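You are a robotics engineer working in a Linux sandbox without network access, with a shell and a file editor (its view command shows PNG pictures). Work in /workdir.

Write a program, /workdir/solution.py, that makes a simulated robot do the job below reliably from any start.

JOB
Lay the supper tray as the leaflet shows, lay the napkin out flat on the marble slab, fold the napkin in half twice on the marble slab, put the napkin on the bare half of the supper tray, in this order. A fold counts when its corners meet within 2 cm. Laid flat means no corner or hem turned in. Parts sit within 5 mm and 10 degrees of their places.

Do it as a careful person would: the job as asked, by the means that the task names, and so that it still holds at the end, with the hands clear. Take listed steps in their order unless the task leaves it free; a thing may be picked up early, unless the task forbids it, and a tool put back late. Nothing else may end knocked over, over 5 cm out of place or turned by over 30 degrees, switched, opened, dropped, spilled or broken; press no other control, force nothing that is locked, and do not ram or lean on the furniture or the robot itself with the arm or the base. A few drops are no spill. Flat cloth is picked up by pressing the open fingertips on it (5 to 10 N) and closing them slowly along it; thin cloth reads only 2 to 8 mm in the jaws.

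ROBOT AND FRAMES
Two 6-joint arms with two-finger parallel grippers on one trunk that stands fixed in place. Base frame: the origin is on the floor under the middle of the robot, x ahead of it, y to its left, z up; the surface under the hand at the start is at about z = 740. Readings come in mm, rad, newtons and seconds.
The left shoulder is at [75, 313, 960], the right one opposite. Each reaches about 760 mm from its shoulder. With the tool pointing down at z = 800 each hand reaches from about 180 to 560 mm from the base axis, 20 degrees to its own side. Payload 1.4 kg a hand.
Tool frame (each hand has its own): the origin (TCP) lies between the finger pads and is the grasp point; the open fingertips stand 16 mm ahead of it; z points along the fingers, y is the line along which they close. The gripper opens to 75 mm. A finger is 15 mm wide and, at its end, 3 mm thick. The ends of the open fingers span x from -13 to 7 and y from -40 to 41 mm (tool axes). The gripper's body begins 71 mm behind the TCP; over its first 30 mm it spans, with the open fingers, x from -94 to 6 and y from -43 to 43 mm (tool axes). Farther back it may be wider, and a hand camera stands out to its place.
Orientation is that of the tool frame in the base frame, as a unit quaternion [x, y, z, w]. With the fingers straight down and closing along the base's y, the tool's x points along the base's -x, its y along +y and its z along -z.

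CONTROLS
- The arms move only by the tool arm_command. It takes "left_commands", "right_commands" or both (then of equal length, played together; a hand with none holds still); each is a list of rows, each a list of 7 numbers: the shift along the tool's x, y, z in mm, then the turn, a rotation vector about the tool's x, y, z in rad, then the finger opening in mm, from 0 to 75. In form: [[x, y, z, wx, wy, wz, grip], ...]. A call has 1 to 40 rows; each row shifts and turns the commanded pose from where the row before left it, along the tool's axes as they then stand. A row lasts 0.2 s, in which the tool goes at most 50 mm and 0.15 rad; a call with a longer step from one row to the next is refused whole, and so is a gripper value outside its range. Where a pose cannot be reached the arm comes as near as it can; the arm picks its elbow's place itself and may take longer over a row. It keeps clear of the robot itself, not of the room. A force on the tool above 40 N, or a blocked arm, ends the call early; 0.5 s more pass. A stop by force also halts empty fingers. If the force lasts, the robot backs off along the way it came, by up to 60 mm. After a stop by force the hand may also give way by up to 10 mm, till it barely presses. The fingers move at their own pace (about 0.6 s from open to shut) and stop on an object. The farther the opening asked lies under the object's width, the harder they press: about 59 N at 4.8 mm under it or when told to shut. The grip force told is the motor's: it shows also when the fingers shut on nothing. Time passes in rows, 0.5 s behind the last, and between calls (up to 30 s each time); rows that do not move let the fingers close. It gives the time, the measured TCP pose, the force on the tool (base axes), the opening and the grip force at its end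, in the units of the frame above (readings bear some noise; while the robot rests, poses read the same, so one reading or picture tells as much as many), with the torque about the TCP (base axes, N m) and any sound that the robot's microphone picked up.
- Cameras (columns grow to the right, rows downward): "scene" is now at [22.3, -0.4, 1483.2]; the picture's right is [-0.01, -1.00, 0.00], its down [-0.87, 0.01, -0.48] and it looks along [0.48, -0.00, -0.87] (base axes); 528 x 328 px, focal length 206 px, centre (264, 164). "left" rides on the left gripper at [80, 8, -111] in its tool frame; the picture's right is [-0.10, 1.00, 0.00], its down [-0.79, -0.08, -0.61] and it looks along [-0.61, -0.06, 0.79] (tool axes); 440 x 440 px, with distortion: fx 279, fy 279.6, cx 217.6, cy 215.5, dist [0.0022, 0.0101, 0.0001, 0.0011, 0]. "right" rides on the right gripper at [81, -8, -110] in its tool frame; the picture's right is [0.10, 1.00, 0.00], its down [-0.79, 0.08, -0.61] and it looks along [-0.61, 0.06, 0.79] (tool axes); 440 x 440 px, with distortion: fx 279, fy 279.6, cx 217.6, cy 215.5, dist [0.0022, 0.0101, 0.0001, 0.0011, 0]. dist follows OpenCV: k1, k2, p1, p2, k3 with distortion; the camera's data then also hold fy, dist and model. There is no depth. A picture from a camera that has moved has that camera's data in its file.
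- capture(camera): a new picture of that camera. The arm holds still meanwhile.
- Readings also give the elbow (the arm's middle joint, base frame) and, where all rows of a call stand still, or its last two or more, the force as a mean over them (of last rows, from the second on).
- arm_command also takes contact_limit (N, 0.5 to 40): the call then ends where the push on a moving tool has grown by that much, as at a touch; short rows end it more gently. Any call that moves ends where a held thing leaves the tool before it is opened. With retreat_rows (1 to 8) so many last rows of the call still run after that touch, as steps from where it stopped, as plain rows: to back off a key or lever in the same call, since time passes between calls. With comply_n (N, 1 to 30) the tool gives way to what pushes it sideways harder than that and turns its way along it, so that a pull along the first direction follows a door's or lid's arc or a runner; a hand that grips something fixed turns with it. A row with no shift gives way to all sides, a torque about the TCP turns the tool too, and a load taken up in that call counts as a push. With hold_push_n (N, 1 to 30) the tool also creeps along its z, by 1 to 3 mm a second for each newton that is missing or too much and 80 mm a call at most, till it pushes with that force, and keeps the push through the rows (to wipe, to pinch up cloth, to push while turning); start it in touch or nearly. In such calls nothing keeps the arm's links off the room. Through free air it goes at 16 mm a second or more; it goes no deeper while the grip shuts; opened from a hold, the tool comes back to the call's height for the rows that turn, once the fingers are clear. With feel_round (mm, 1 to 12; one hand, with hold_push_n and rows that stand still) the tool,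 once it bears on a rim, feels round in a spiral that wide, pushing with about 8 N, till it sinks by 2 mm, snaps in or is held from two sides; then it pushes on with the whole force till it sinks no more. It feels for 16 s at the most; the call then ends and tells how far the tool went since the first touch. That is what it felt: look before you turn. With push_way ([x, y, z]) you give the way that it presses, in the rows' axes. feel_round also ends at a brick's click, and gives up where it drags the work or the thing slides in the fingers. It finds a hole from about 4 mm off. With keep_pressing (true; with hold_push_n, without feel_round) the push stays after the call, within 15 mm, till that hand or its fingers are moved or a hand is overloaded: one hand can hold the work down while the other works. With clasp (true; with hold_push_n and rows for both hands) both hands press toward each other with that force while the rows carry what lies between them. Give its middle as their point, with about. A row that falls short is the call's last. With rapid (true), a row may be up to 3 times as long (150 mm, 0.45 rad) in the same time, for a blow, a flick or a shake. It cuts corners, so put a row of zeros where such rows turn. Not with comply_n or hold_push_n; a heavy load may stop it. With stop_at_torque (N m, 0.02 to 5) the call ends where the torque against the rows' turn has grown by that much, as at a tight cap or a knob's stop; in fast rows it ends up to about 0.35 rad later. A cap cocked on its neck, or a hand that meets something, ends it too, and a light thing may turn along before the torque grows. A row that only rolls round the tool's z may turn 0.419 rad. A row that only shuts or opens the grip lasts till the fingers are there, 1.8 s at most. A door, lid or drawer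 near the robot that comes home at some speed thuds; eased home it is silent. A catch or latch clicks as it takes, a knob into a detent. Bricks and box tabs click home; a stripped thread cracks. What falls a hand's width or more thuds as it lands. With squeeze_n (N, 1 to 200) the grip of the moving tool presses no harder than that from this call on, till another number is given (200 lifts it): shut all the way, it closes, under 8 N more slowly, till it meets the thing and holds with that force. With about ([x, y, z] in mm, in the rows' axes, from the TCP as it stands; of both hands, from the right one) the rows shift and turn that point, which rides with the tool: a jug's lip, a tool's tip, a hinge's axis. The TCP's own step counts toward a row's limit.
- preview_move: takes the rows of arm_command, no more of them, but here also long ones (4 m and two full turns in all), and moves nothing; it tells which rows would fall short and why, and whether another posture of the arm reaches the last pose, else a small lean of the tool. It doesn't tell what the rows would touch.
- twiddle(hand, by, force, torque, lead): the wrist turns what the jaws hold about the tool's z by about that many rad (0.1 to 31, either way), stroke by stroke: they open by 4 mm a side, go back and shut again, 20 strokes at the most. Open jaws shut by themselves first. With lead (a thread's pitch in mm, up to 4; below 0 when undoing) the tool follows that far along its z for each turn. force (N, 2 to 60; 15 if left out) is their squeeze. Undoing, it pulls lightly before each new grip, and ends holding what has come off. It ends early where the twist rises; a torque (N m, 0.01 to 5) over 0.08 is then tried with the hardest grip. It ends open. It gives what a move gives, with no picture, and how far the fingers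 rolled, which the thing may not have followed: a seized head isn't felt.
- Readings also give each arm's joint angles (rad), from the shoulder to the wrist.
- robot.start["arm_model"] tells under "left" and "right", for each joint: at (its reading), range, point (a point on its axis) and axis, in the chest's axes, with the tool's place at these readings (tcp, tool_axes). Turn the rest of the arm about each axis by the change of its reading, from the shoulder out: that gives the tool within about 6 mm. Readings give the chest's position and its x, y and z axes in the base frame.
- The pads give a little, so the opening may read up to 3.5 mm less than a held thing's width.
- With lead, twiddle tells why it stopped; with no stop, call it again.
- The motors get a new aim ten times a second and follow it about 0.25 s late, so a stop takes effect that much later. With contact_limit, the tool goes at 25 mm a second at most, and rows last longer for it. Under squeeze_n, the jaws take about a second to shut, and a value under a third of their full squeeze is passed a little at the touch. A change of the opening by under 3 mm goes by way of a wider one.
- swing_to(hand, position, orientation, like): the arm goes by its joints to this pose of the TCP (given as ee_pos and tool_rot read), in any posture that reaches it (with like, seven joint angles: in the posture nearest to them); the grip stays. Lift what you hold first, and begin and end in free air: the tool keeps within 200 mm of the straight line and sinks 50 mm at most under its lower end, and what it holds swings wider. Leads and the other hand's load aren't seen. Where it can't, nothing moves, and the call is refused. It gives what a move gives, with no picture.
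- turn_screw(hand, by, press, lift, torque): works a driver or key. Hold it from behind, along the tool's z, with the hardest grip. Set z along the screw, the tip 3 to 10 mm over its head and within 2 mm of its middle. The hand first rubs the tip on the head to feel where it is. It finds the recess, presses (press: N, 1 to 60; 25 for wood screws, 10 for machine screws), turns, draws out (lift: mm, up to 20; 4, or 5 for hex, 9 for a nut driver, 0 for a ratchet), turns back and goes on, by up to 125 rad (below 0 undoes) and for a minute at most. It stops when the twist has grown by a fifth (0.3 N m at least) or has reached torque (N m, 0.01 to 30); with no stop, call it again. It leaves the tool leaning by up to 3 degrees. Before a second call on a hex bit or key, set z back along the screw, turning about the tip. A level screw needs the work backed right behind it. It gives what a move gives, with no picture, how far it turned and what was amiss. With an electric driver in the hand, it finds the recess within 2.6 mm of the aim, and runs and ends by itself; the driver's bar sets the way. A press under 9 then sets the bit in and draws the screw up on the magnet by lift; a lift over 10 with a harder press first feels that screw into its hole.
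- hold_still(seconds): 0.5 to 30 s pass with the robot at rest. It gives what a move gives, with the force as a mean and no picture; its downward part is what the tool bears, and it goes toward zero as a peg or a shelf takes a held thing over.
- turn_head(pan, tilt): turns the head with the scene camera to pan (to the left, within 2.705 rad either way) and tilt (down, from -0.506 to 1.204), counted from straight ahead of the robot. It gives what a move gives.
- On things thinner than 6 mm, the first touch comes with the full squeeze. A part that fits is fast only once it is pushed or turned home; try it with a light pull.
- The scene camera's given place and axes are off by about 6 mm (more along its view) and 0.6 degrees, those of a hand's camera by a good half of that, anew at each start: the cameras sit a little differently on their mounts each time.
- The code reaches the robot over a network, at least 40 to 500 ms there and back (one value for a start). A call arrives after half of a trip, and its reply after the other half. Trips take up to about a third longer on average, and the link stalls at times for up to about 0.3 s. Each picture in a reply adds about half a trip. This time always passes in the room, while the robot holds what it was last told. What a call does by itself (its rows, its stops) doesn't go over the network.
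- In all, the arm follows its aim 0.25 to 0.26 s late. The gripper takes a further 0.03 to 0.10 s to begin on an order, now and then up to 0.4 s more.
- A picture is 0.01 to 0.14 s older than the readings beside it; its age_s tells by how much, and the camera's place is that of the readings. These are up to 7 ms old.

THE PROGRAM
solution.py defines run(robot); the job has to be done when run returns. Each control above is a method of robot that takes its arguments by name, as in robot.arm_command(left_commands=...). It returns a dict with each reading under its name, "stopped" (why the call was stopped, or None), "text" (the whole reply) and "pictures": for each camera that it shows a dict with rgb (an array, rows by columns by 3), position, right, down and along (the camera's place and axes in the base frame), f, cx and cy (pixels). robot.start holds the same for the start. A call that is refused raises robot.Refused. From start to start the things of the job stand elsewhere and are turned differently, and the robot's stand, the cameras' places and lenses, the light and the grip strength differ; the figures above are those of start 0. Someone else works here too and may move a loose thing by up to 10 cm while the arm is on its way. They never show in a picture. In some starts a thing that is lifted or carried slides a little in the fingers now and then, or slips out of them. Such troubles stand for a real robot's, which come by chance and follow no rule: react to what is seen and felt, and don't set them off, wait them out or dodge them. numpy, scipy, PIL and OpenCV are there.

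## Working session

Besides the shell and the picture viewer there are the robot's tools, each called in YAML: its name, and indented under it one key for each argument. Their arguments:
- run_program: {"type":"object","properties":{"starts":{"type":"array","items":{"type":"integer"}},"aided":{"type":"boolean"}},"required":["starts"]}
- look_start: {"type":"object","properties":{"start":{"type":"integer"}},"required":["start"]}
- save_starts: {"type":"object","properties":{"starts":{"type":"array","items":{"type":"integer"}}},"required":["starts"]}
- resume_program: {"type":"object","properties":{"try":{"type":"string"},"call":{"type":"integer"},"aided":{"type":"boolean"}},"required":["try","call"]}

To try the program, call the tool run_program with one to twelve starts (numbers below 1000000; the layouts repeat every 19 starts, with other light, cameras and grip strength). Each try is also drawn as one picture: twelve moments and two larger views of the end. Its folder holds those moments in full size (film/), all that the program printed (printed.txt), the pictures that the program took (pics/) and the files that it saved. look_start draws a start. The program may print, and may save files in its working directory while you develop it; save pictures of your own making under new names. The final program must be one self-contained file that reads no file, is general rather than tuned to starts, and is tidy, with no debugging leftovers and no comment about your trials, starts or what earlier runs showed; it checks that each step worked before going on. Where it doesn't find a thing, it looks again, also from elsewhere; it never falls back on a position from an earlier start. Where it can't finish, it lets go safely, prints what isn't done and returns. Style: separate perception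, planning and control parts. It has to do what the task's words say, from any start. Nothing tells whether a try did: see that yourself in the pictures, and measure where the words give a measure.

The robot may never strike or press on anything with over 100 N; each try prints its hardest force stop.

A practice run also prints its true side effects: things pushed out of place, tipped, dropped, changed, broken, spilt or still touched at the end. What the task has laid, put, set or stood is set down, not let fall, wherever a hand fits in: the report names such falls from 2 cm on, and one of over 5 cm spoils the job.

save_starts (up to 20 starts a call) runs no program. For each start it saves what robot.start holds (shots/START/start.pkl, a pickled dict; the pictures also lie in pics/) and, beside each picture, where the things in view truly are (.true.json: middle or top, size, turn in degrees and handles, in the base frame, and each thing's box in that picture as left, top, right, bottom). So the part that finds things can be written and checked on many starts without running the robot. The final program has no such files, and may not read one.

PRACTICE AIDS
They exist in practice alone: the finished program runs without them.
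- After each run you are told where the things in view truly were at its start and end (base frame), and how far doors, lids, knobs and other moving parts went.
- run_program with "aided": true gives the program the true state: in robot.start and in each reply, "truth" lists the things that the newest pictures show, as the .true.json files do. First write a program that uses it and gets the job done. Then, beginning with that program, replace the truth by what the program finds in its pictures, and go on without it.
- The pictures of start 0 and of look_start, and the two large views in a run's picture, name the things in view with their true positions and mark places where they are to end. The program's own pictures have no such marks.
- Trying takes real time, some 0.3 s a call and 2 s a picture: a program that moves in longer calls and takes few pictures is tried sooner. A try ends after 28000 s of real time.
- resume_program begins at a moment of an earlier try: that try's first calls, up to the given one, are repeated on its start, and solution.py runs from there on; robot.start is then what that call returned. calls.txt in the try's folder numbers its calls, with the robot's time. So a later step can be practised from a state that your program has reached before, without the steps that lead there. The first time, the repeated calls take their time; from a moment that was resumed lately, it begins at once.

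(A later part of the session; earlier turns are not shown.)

View /workdir/tmp/a.png

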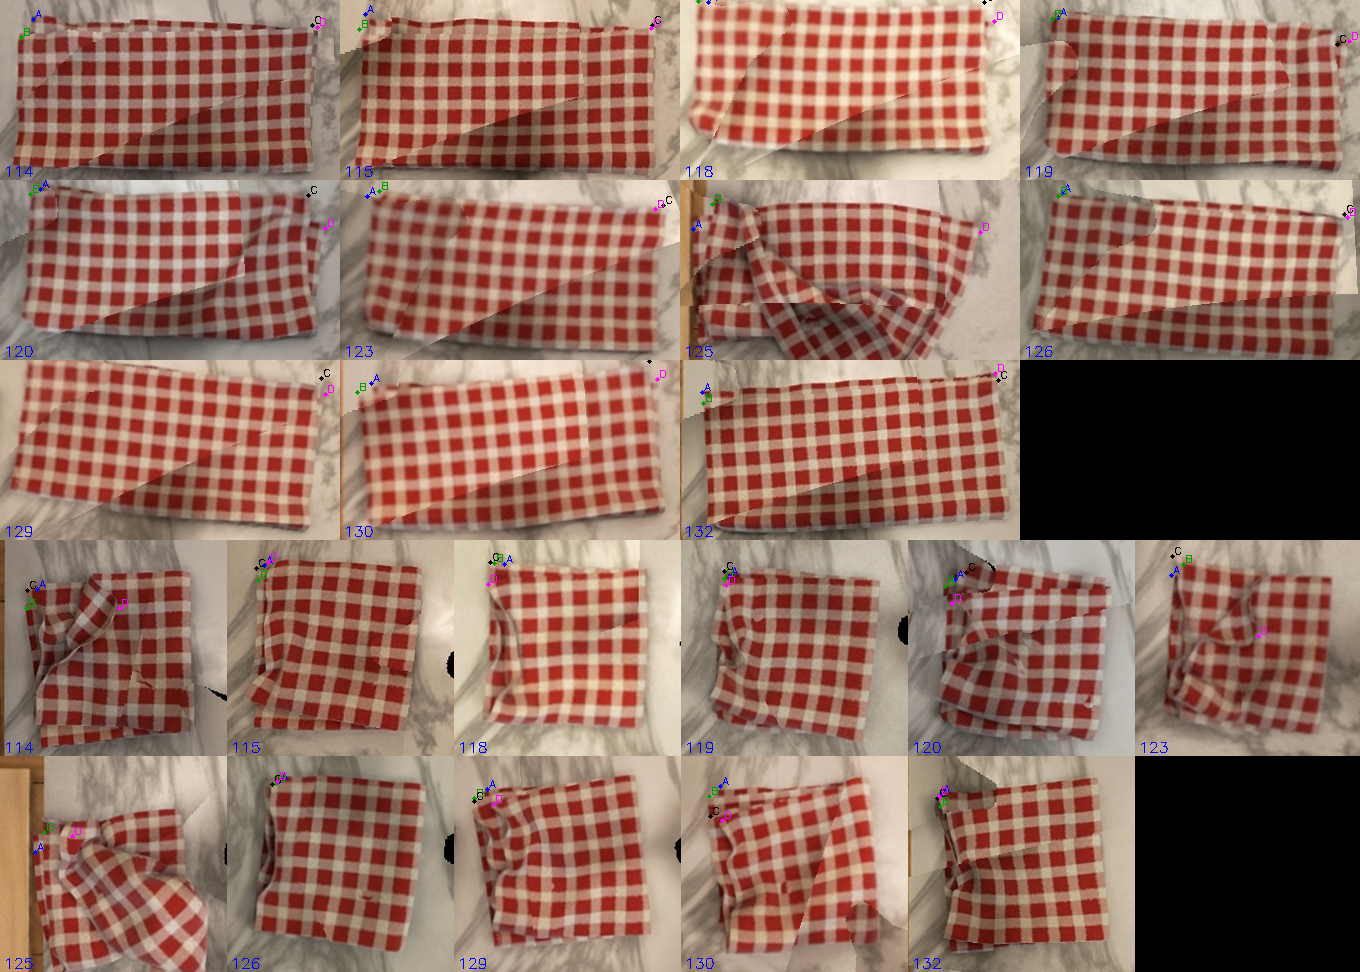

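```bash
cd /workdir && ls dev && wc -l dev/p*.py dev/x_*.py && cat b.sh
```

```text
ba.py
bundle.py
cache.py
devlog.py
ed.py
f1.py
fake.py
fake2.py
fit.py
fit2.py
fl.py
g.sh
kin0.py
lag.py
lays.py
lg.py
ov.py
oz.py
p0_geometry.py
p1_views.py
p2_things.py
p3_napkin.py
p4_planning.py
p5_a_itemplan.py
p5_clothplan.py
p6_control.py
p7_hands.py
p8_items.py
p9_cloth.py
p9z_job.py
pv.py
reg.py
reg2.py
rel.py
resid.py
sets.py
st.py
stiff.py
stops.py
sv.py
t_find.py
t_hold.py
t_items.py
t_plan.py
t_plan2.py
t_prof.py
t_seat.py
t_table.py
t_tray.py
t_tray2.py
vw.py
wp.py
x_base.py
x_cal.py
x_close.py
x_cloth.py
x_clothlib.py
x_f2.py
x_full.py
x_items.py
x_lib2.py
x_meas.py
x_pin.py
x_prev.py
   284 dev/p0_geometry.py
   271 dev/p1_views.py
   325 dev/p2_things.py
   175 dev/p3_napkin.py
   127 dev/p4_planning.py
    89 dev/p5_a_itemplan.py
   102 dev/p5_clothplan.py
   178 dev/p6_control.py
   170 dev/p7_hands.py
   229 dev/p8_items.py
   257 dev/p9_cloth.py
    50 dev/p9z_job.py
    14 dev/pv.py
    77 dev/x_base.py
    45 dev/x_cal.py
    19 dev/x_close.py
     3 dev/x_cloth.py
    75 dev/x_clothlib.py
     9 dev/x_f2.py
     4 dev/x_full.py
     8 dev/x_items.py
    56 dev/x_lib2.py
    24 dev/x_meas.py
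    40 dev/x_pin.py
     6 dev/x_prev.py
  2637 total
cd /workdir/dev; cat p[0-9]*.py x_base.py "$@" devlog.py > ../solution.py; python3 -m py_compile ../solution.py; date
rm -rf /workdir/tmp/lock*
```

```bash
cd /workdir && cat dev/p9_cloth.py dev/p9z_job.py dev/x_full.py dev/x_cloth.py
```

```text
# ======================================================================================
# The job: the napkin
# ======================================================================================

STUB = 30.0             # this much of a pinched hem stands between the fingers
TAUT = 9.0              # each hand is told to go this much farther than a held hem lets it


class NapkinWork:
    """Corners are counted anticlockwise from the near right one."""

    def __init__(self, hands, table, tray):
        self.hands, self.slab, self.tray = hands, table.slab.middle, tray
        self.turned, self.folded = False, None
        board_edge = table.board.middle[1] - np.abs(table.board.axes[1]) @ table.board.half
        left = min(self.slab[1] + 15, board_edge - 160, 285)
        self.middle = at_height([max(402, self.slab[0] - 42), max(left, self.slab[1] - 45)], TABLE_Z)

    def look(self, middle=None, half=(165, 165)):
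        hands, middle = self.hands, self.middle if middle is None else middle
        hands.park(hands.right)
        points = middle + np.array(combinations(*np.outer(half, np.linspace(-1, 1, 7)), [0])).T
        self.views = hands.look_at(hands.left, points, 130 + 1.45 * max(half), 0)
        self.napkin = Napkin(self.views, middle, self.tray.box())
        return self.napkin

    def plan_hems(self, takes, laters, track=pinch_track(), bite=28.0):
        """Pinches for the left hand or for both. A take is a corner, its neighbour, and the distance from the corner."""
        hems = [self.napkin.hem_point(*take) for take in takes]
        wishes = [(point + (bite - track[0, 3] / 2) * inward, inward, later) for (point, inward), later in zip(hems, laters)]
        return self.hands.plan_touches(self.hands.both[:len(takes)], wishes, track)

    def put_down(self):
        """After a mishap: a hand that still holds cloth lays it down, and both hands rise."""
        hands = self.hands
        for arm in sorted(hands.both, key=Arm.holds):
            if arm.holds():
                outward = unit(at_height(arm.tips(), TABLE_Z) - self.middle)
                if arm.tips()[2] > TABLE_Z + 60:
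                    outward = unit([-1, 0.7 if arm is hands.left else -0.7, 0])
                    hands.park(hands.other(arm))
                    hands.carry([arm], [[(self.middle + d * outward + z * UP, arm.axes())]
                                        for d, z in ((-60, 240), (130, 12))], 20)
                hands.let_go([arm], outward)
            elif arm.tips()[2] < TABLE_Z + 70:
                hands.glide([arm], [60 * UP], 15, PINCH_OPENING)

    def draw_out(self):
        """Pulls the crumpled napkin by its far left part, so that two corners lie apart and within reach."""
        hands, arms, napkin = self.hands, [self.hands.left], self.napkin
        inward = unit(napkin.middle - napkin.corners[2])
        point = napkin.corners[2] + 30 * inward
        hands.pinch(arms, hands.plan_touches(arms, [(point, inward, None)], pinch_track(50, 1, 0), 1))
        pull = self.middle + [70, 112, 0] - point
        hands.glide(arms, [0.1 * pull + 20 * UP, 0.95 * pull + 20 * UP, pull], 15)
        hands.glide(arms, [30 * UP, 80 * UP], 10, [15, 30, 45])

    def plan_spread(self, first, second, insets):
        chord = wrap(heading(self.napkin.corners[first] - self.napkin.corners[second]) - np.pi / 2)
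        takes = [(first, second, insets[0]), (second, first, insets[1])]
        inwards = np.array([heading(self.napkin.hem_point(*take)[1]) for take in takes])
        turns = -chord - wrap(inwards - chord, np.pi)
        laters = [(self.middle + [-120, y, 0], angle) for y, angle in zip((110, -110), inwards + turns)]
        return self.plan_hems(takes, laters), turns, NAPKIN_SIDE - sum(insets)

    def spread(self):
        """Lifts the napkin by two corners, lets it hang with a taut hem and lays it down toward the robot."""
        hands, arms, middle = self.hands, self.hands.both, self.middle
        plan, turns, width = self.choose_spread()
        starts, held = hands.pinch(arms, plan)
        between, centre = starts[0] - starts[1], starts.mean(0)
        chord, half = wrap(heading(between) - np.pi / 2), norm(between) / 2 + 4

        def station(point, share=1.0):
            across = half * way((1 - share) * chord + np.pi / 2)
            return [(point + side * across, about(UP, share * turned) @ axes) for side, turned, axes in zip((1, -1), turns, held)]

        above, hang = at_height(centre + 70 * unit(self.napkin.middle - centre), 880), middle + [80, 0, 300]
        hands.carry(arms, [station(above, 0), station(at_height((above + middle) / 2, 980), 0.4),
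                           station(middle + [20, 0, 290], 0.8), station(hang)], 25)
        while (arms[1].miss() - arms[0].miss())[1] / 2 < TAUT - 2 and half < width / 2 + TAUT:
            half = min(half + 8, width / 2 + TAUT)
            hands.carry(arms, [station(hang)], 6)
        path = [(168, 295), (166, 266), (105, 242), (22, 158), (-58, 78), (-122, 10)]
        hands.carry(arms, [station(middle + [x, 0, z]) for x, z in path], 15)
        hands.let_go(arms, way(np.pi), length=37)
        self.turned = self.napkin.area > 0.6 * NAPKIN_SIDE ** 2

    def turn_hem_out(self):
        """Both hands scoop the near hem outward, where it has fallen back over the cloth."""
        hems = [self.napkin.hem_point(*take) for take in ((3, 0, 40), (0, 3, 40))]
        depths = np.clip((NAPKIN_SIDE - self.napkin.sides()[[2, 0]]) / 2 + 24, 36, 50)
        self.hands.smooth(self.hands.both, [(point + depth * inward, -inward) for (point, inward), depth in zip(hems, depths)], SCOOP)

    def stroke(self, point, outward):
        """Strokes with the nearer hand, or with the other if that one can't."""
        for arm in sorted(self.hands.both, key=lambda arm: norm(point - arm.model.kin.base)):
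            try:
                self.hands.park(self.hands.other(arm))
                return self.hands.smooth([arm], [(point, outward)])
            except Trouble as trouble:
                P("TROUBLE stroke", trouble)  #D
                self.put_down()

    def iron_corner(self, corner, dent):
        (point, first), (_, second) = [self.napkin.hem_point(corner, (corner + side) % 4, 0) for side in (1, -1)]
        inward = unit(first + second)
        self.stroke(point + max(48, 1.6 * dent + 12) * inward, -inward)

    def iron_corners(self):
        for corner, dent in enumerate(self.napkin.dents()[0]):
            if dent > 12:
                self.iron_corner(corner, dent)

    def lay_flat(self):
        steps = []
        for _ in range(14):
            napkin = self.look()
            right, far, left, near = napkin.sides() / NAPKIN_SIDE
            if self.turned and napkin.is_spread() and steps[-2:] != [self.iron_corners] * 2:
                if napkin.dents()[0].max() < (20 if steps[-1] == self.iron_corners else 12):
                    return
                steps.append(self.iron_corners)
            elif not steps or napkin.area < 0.6 * NAPKIN_SIDE ** 2 and steps[-3:] == [self.spread] * 3:
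                steps.append(self.draw_out)
            elif min(far, near) > 0.92 and 0.76 < min(right, left) < 0.93 and steps[-2:] != [self.turn_hem_out] * 2:
                steps.append(self.turn_hem_out)
            else:
                steps.append(self.spread)
            P("STEP", steps[-1].__name__)  #D
            self.attempt(steps[-1])
        raise Trouble("the napkin doesn't lie flat")

    def slide(self, shift):
        """Presses both fingertips on the napkin's leading side and draws it along."""
        frame, ahead = self.napkin.frame(), unit(shift)
        point = frame.mean(0) + 0.3 * NAPKIN_SIDE * ahead
        self.hands.smooth([self.hands.left], [(point, ahead)], np.array([[0, 0, 0, 50], [norm(shift), 0, 0, 50]]))

    def attempt(self, step):
        try:
            step()
            return True
        except Trouble as trouble:
            P("TROUBLE", trouble, [a.stopped for a in self.hands.both])  #D
            self.put_down()
            return False

    def choose_spread(self):
        napkin = self.napkin
        crumpled = napkin.area < 0.6 * NAPKIN_SIDE ** 2
        for first, second in [(3, 0), (1, 0), (0, 1)] if crumpled else [(1, 0), (0, 1), (3, 0)]:
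            try:
                return self.plan_spread(first, second, (32, 12) if crumpled else (12, 12))
            except Trouble:
                continue
        raise Trouble("no two corners are within reach")

    def fold(self, arms, takes, lift, dip, bite, stubs, aside, drag, lean, end):
        """Takes an edge over to the opposite one, and follows that one if it slides meanwhile."""
        hands, napkin = self.hands, self.napkin
        goals, inwards = np.swapaxes([napkin.hem_point((2 * a - b) % 4, (a + 2) % 4, distance) for a, b, distance in takes], 0, 1)
        ahead = -unit(inwards.sum(0))
        across, sides = np.cross(UP, ahead), np.linspace(1, -1, len(arms))[:, None] * (len(arms) - 1)
        starts, held = hands.pinch(arms, self.plan_hems(takes, [(goal, heading(ahead)) for goal in goals], pinch_track(bite + 12, bite / 2 - 1, dip), bite))
        held = [about(UP, wrap(heading(ahead) - heading(axes[:, 1]), np.pi)) @ axes for axes in held]
        motions = [(np.eye(3), -drag * ahead)] * len(arms)

        def go(ends, forward, *path, step=10):
            hands.carry(arms, [[(end + d * forward + z * UP, about(np.cross(UP, forward), share * lean) @ axes)
                                for end, axes in zip(ends, held)] for d, z, share in path], step)

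        def watch():
            views = [arm.look() for arm in arms]
            motions[:] = agreeing([napkin.motion(view, ahead, *motion) for view, motion in zip(views, motions)], goals, across)
            watched(napkin, motions, goals, arms)  #D
            return views

        def landing():
            ends = np.array([spin @ goal + shift for goal, (spin, shift) in zip(goals, motions)])
            leftward = unit(ends[0] - ends[-1] + motions[0][0] @ across)
            forward = np.cross(leftward, UP)
            return ends.mean(0) + (sides * half + aside) * leftward - np.outer(stubs, forward), forward

        go(starts + TAUT * sides * across, ahead, *lift)
        views = watch()
        if len(arms) == 1 and napkin.still_lies(views[0], takes[0][0]):
            go(starts, ahead, (30, 50, 0), (0, 11, 0))
            hands.let_go(arms, -ahead, 10)
            raise Trouble("a layer of the napkin stayed behind")
        half = norm(arms[0].tips() + arms[0].miss() - arms[-1].tips() - arms[-1].miss()) / 2 + 2
        free = NAPKIN_SIDE / 2 - STUB
        go(*landing(), (4 - free, free - 6, 0.2), (-0.55 * free, 0.78 * free, 0.55), (-0.27 * free, 0.43 * free, 0.9))
        watch()
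        ends, forward = landing()
        go(ends, forward, (-10, end[0] + 10, 1), (-3, end[0], 1), (0, end[0], 1), step=5)
        for arm in arms:
            arm.settle(1.5, 3)
        watch()  #D
        hands.let_slip(arms, forward, end[1])
        return ends + np.outer(stubs, forward), forward

    def fold_away(self):
        """The first fold: both hands take the near hem to the far one."""
        hands, near = self.hands, self.napkin.frame()[:, 0].min()
        if near < 243:
            self.slide(np.array([258 - near, 0, 0]))
            self.look()
        hems, forward = self.fold(hands.both, [(3, 0, 16), (0, 3, 12)], [(0, 25, 0), (0, 80, 0), (0, 140, 0)],
                                  0.5, 28, (21, 34), 6, 62, 0, (16, 3))
        self.folded = hems.mean(0) - 70 * forward
        self.attempt(lambda: hands.smooth(hands.both, [(hem - 60 * forward + UP, forward) for hem in hems]))
        self.look(self.folded, (95, 165))
        P('STAGE fold1')  #D

    def fold_leftward(self):
        """The second fold: the left hand takes both layers of the right edge to the left one."""
        (hem,), forward = self.fold([self.hands.left], [(1, 0, self.V['inset'])], [(0, 25, 0), (30, 62, 0), (80, 85, 0)],
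                                    self.V['dip2'], self.V['bite2'], (self.V['stub'],), -3, 0, self.V['lean'], (self.V['z'], 3))
        self.folded = hem - 70 * forward
        self.look(self.folded, (95, 95))
        P('STAGE fold2')  #D
        point, inward = self.napkin.hem_point(2, 3, 25)
        outward = unit(0.6 * np.cross(UP, inward) - inward)
        self.stroke(point - 60 * outward + 2 * UP, outward)
        self.look(self.folded, (95, 95))
        P('STAGE ironed')  #D

    def move_to_tray(self, opening, diagonal):
        hands, arms, frame, bare = self.hands, [self.hands.left], self.napkin.frame(), self.tray.point([-56, 11, 0])
        point, inward = self.napkin.hem_point(0, 1, norm(frame[1] - frame[0]) / 2)
        ahead, reach = way(-np.pi / 2), NAPKIN_SIDE / 4
        if diagonal:
            point, inward, ahead, reach = frame[0], unit(frame[2] - frame[0]), way(-0.75 * np.pi), 1.41 * reach
        wish = point + (opening / 2 - 11) * inward, inward, (bare, heading(-ahead))
        (start,), (held,) = hands.pinch(arms, hands.plan_touches(arms, [wish], pinch_track(opening, opening / 2, 2), 10))
        held = about(UP, wrap(heading(-ahead) - heading(inward))) @ held
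        goal = at_height(bare + (reach - opening + 20) * ahead, TABLE_Z)
        path = [start + [0, -20, 40], goal - 55 * ahead + [0, 140, 46], goal - 55 * ahead + 46 * UP, goal + 20 * UP]
        hands.carry(arms, [[(point, held)] for point in path], 12)
        hands.let_go(arms, ahead, 19, 30)

    def fold_twice(self):
        for step, half in ((self.fold_away, (165, 165)), (self.fold_leftward, (95, 165))):
            for _ in range(4):
                if self.attempt(step):
                    break
                self.look(self.folded, half)
            else:
                raise Trouble("the napkin can't be folded")

    def put_on_tray(self):
        self.attempt(lambda: self.move_to_tray(*self.V['move']))
        self.look(self.tray.point([-64, 0, 8]), (95, 95))
        P('STAGE tray')  #D


# ======================================================================================
# The job as a whole
# ======================================================================================

# The first pictures: the hand's bearing, reach, height, roll, tilt and opening.
SURVEY = {"right": [(45, 300, 985, 0, 0, 75), (30, 400, 930, 60, 0, 75), (60, 380, 985, -20, 15, 0), (75, 380, 960, -70, 0, 75),
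                    (55, 330, 930, 20, -8, 0), (15, 280, 985, 40, 0, 75), (0, 260, 985, 0, 0, 75)],
          "left": [(70, 250, 985, 0, 0, 0), (52, 370, 985, -10, 12, 0), (40, 390, 950, -75, 0, 75), (30, 250, 985, 0, 0, 0),
                   (15, 380, 985, 0, 15, 0), (-5, 400, 930, 70, 0, 75), (-25, 250, 985, 0, 0, 0), (-45, 400, 950, 50, 0, 75),
                   (-25, 340, 890, 0, -15, 75), (10, 330, 990, -60, 0, 75)]}


def survey(hands):
    """Looks over the table with both hands and calibrates the arms by these pictures."""
    calibration, views = Calibration([arm.model for arm in hands.both]), []
    hands.travel(hands.left, hands.polar(hands.left, *SURVEY["left"][0][:5]), 0)
    for arm in (hands.right, hands.left):
        own = []
        for *pose, opening in SURVEY[arm.side]:
            hands.travel(arm, hands.polar(arm, *pose), opening)
            own.append(arm.look())
            calibration.add(own[-1])
        calibration.tips[arm.side] = find_fingertips([view for view in own if view.opening > 70])
        arm.model.white = find_white(own)
        views += own
    calibration.solve()
    table = Table(views)
    calibration.decks = [table.board, Box(table.tray.middle - 7 * UP, [160, 105, 4], table.tray.axes)]
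    calibration.solve((2, 1.2, 0.8, 0.6, 0.6, 0.6))
    DEV.note('models', **{a.side: dict(errors=a.model.errors) for a in hands.both})  #D
    return Table(views), views


def run(robot):
    hands = Hands(robot)
    undone = ["lay the tray", "lay the napkin flat", "fold it twice", "put it on the tray"]
    try:
        table, views = survey(hands)
        tray_work = TrayWork(hands, table, views)
        tray_work.lay_all()
        undone.pop(0)
        napkin_work = NapkinWork(hands, table, tray_work.tray)
        for step in (napkin_work.lay_flat, napkin_work.fold_twice, napkin_work.put_on_tray):
            step()
            undone.pop(0)
    except (Trouble, robot.Refused) as trouble:
        print(f"Not done: {', '.join(undone)} ({trouble})")
    finish(hands, tray_work)  #D

n=ticket()
NapkinWork.V=dict(dip2=2,bite2=(28,34)[n%2],lean=1.1,z=18,stub=31,inset=72,move=((48,1),(40,0))[n//2%2])
before(TrayWork,'lay_all',lambda s:P('variant',n))

def run(robot):
    H,W=setup(robot);P('variant',n);W.lay_flat();W.fold_twice();W.put_on_tray();quiet(H)
```

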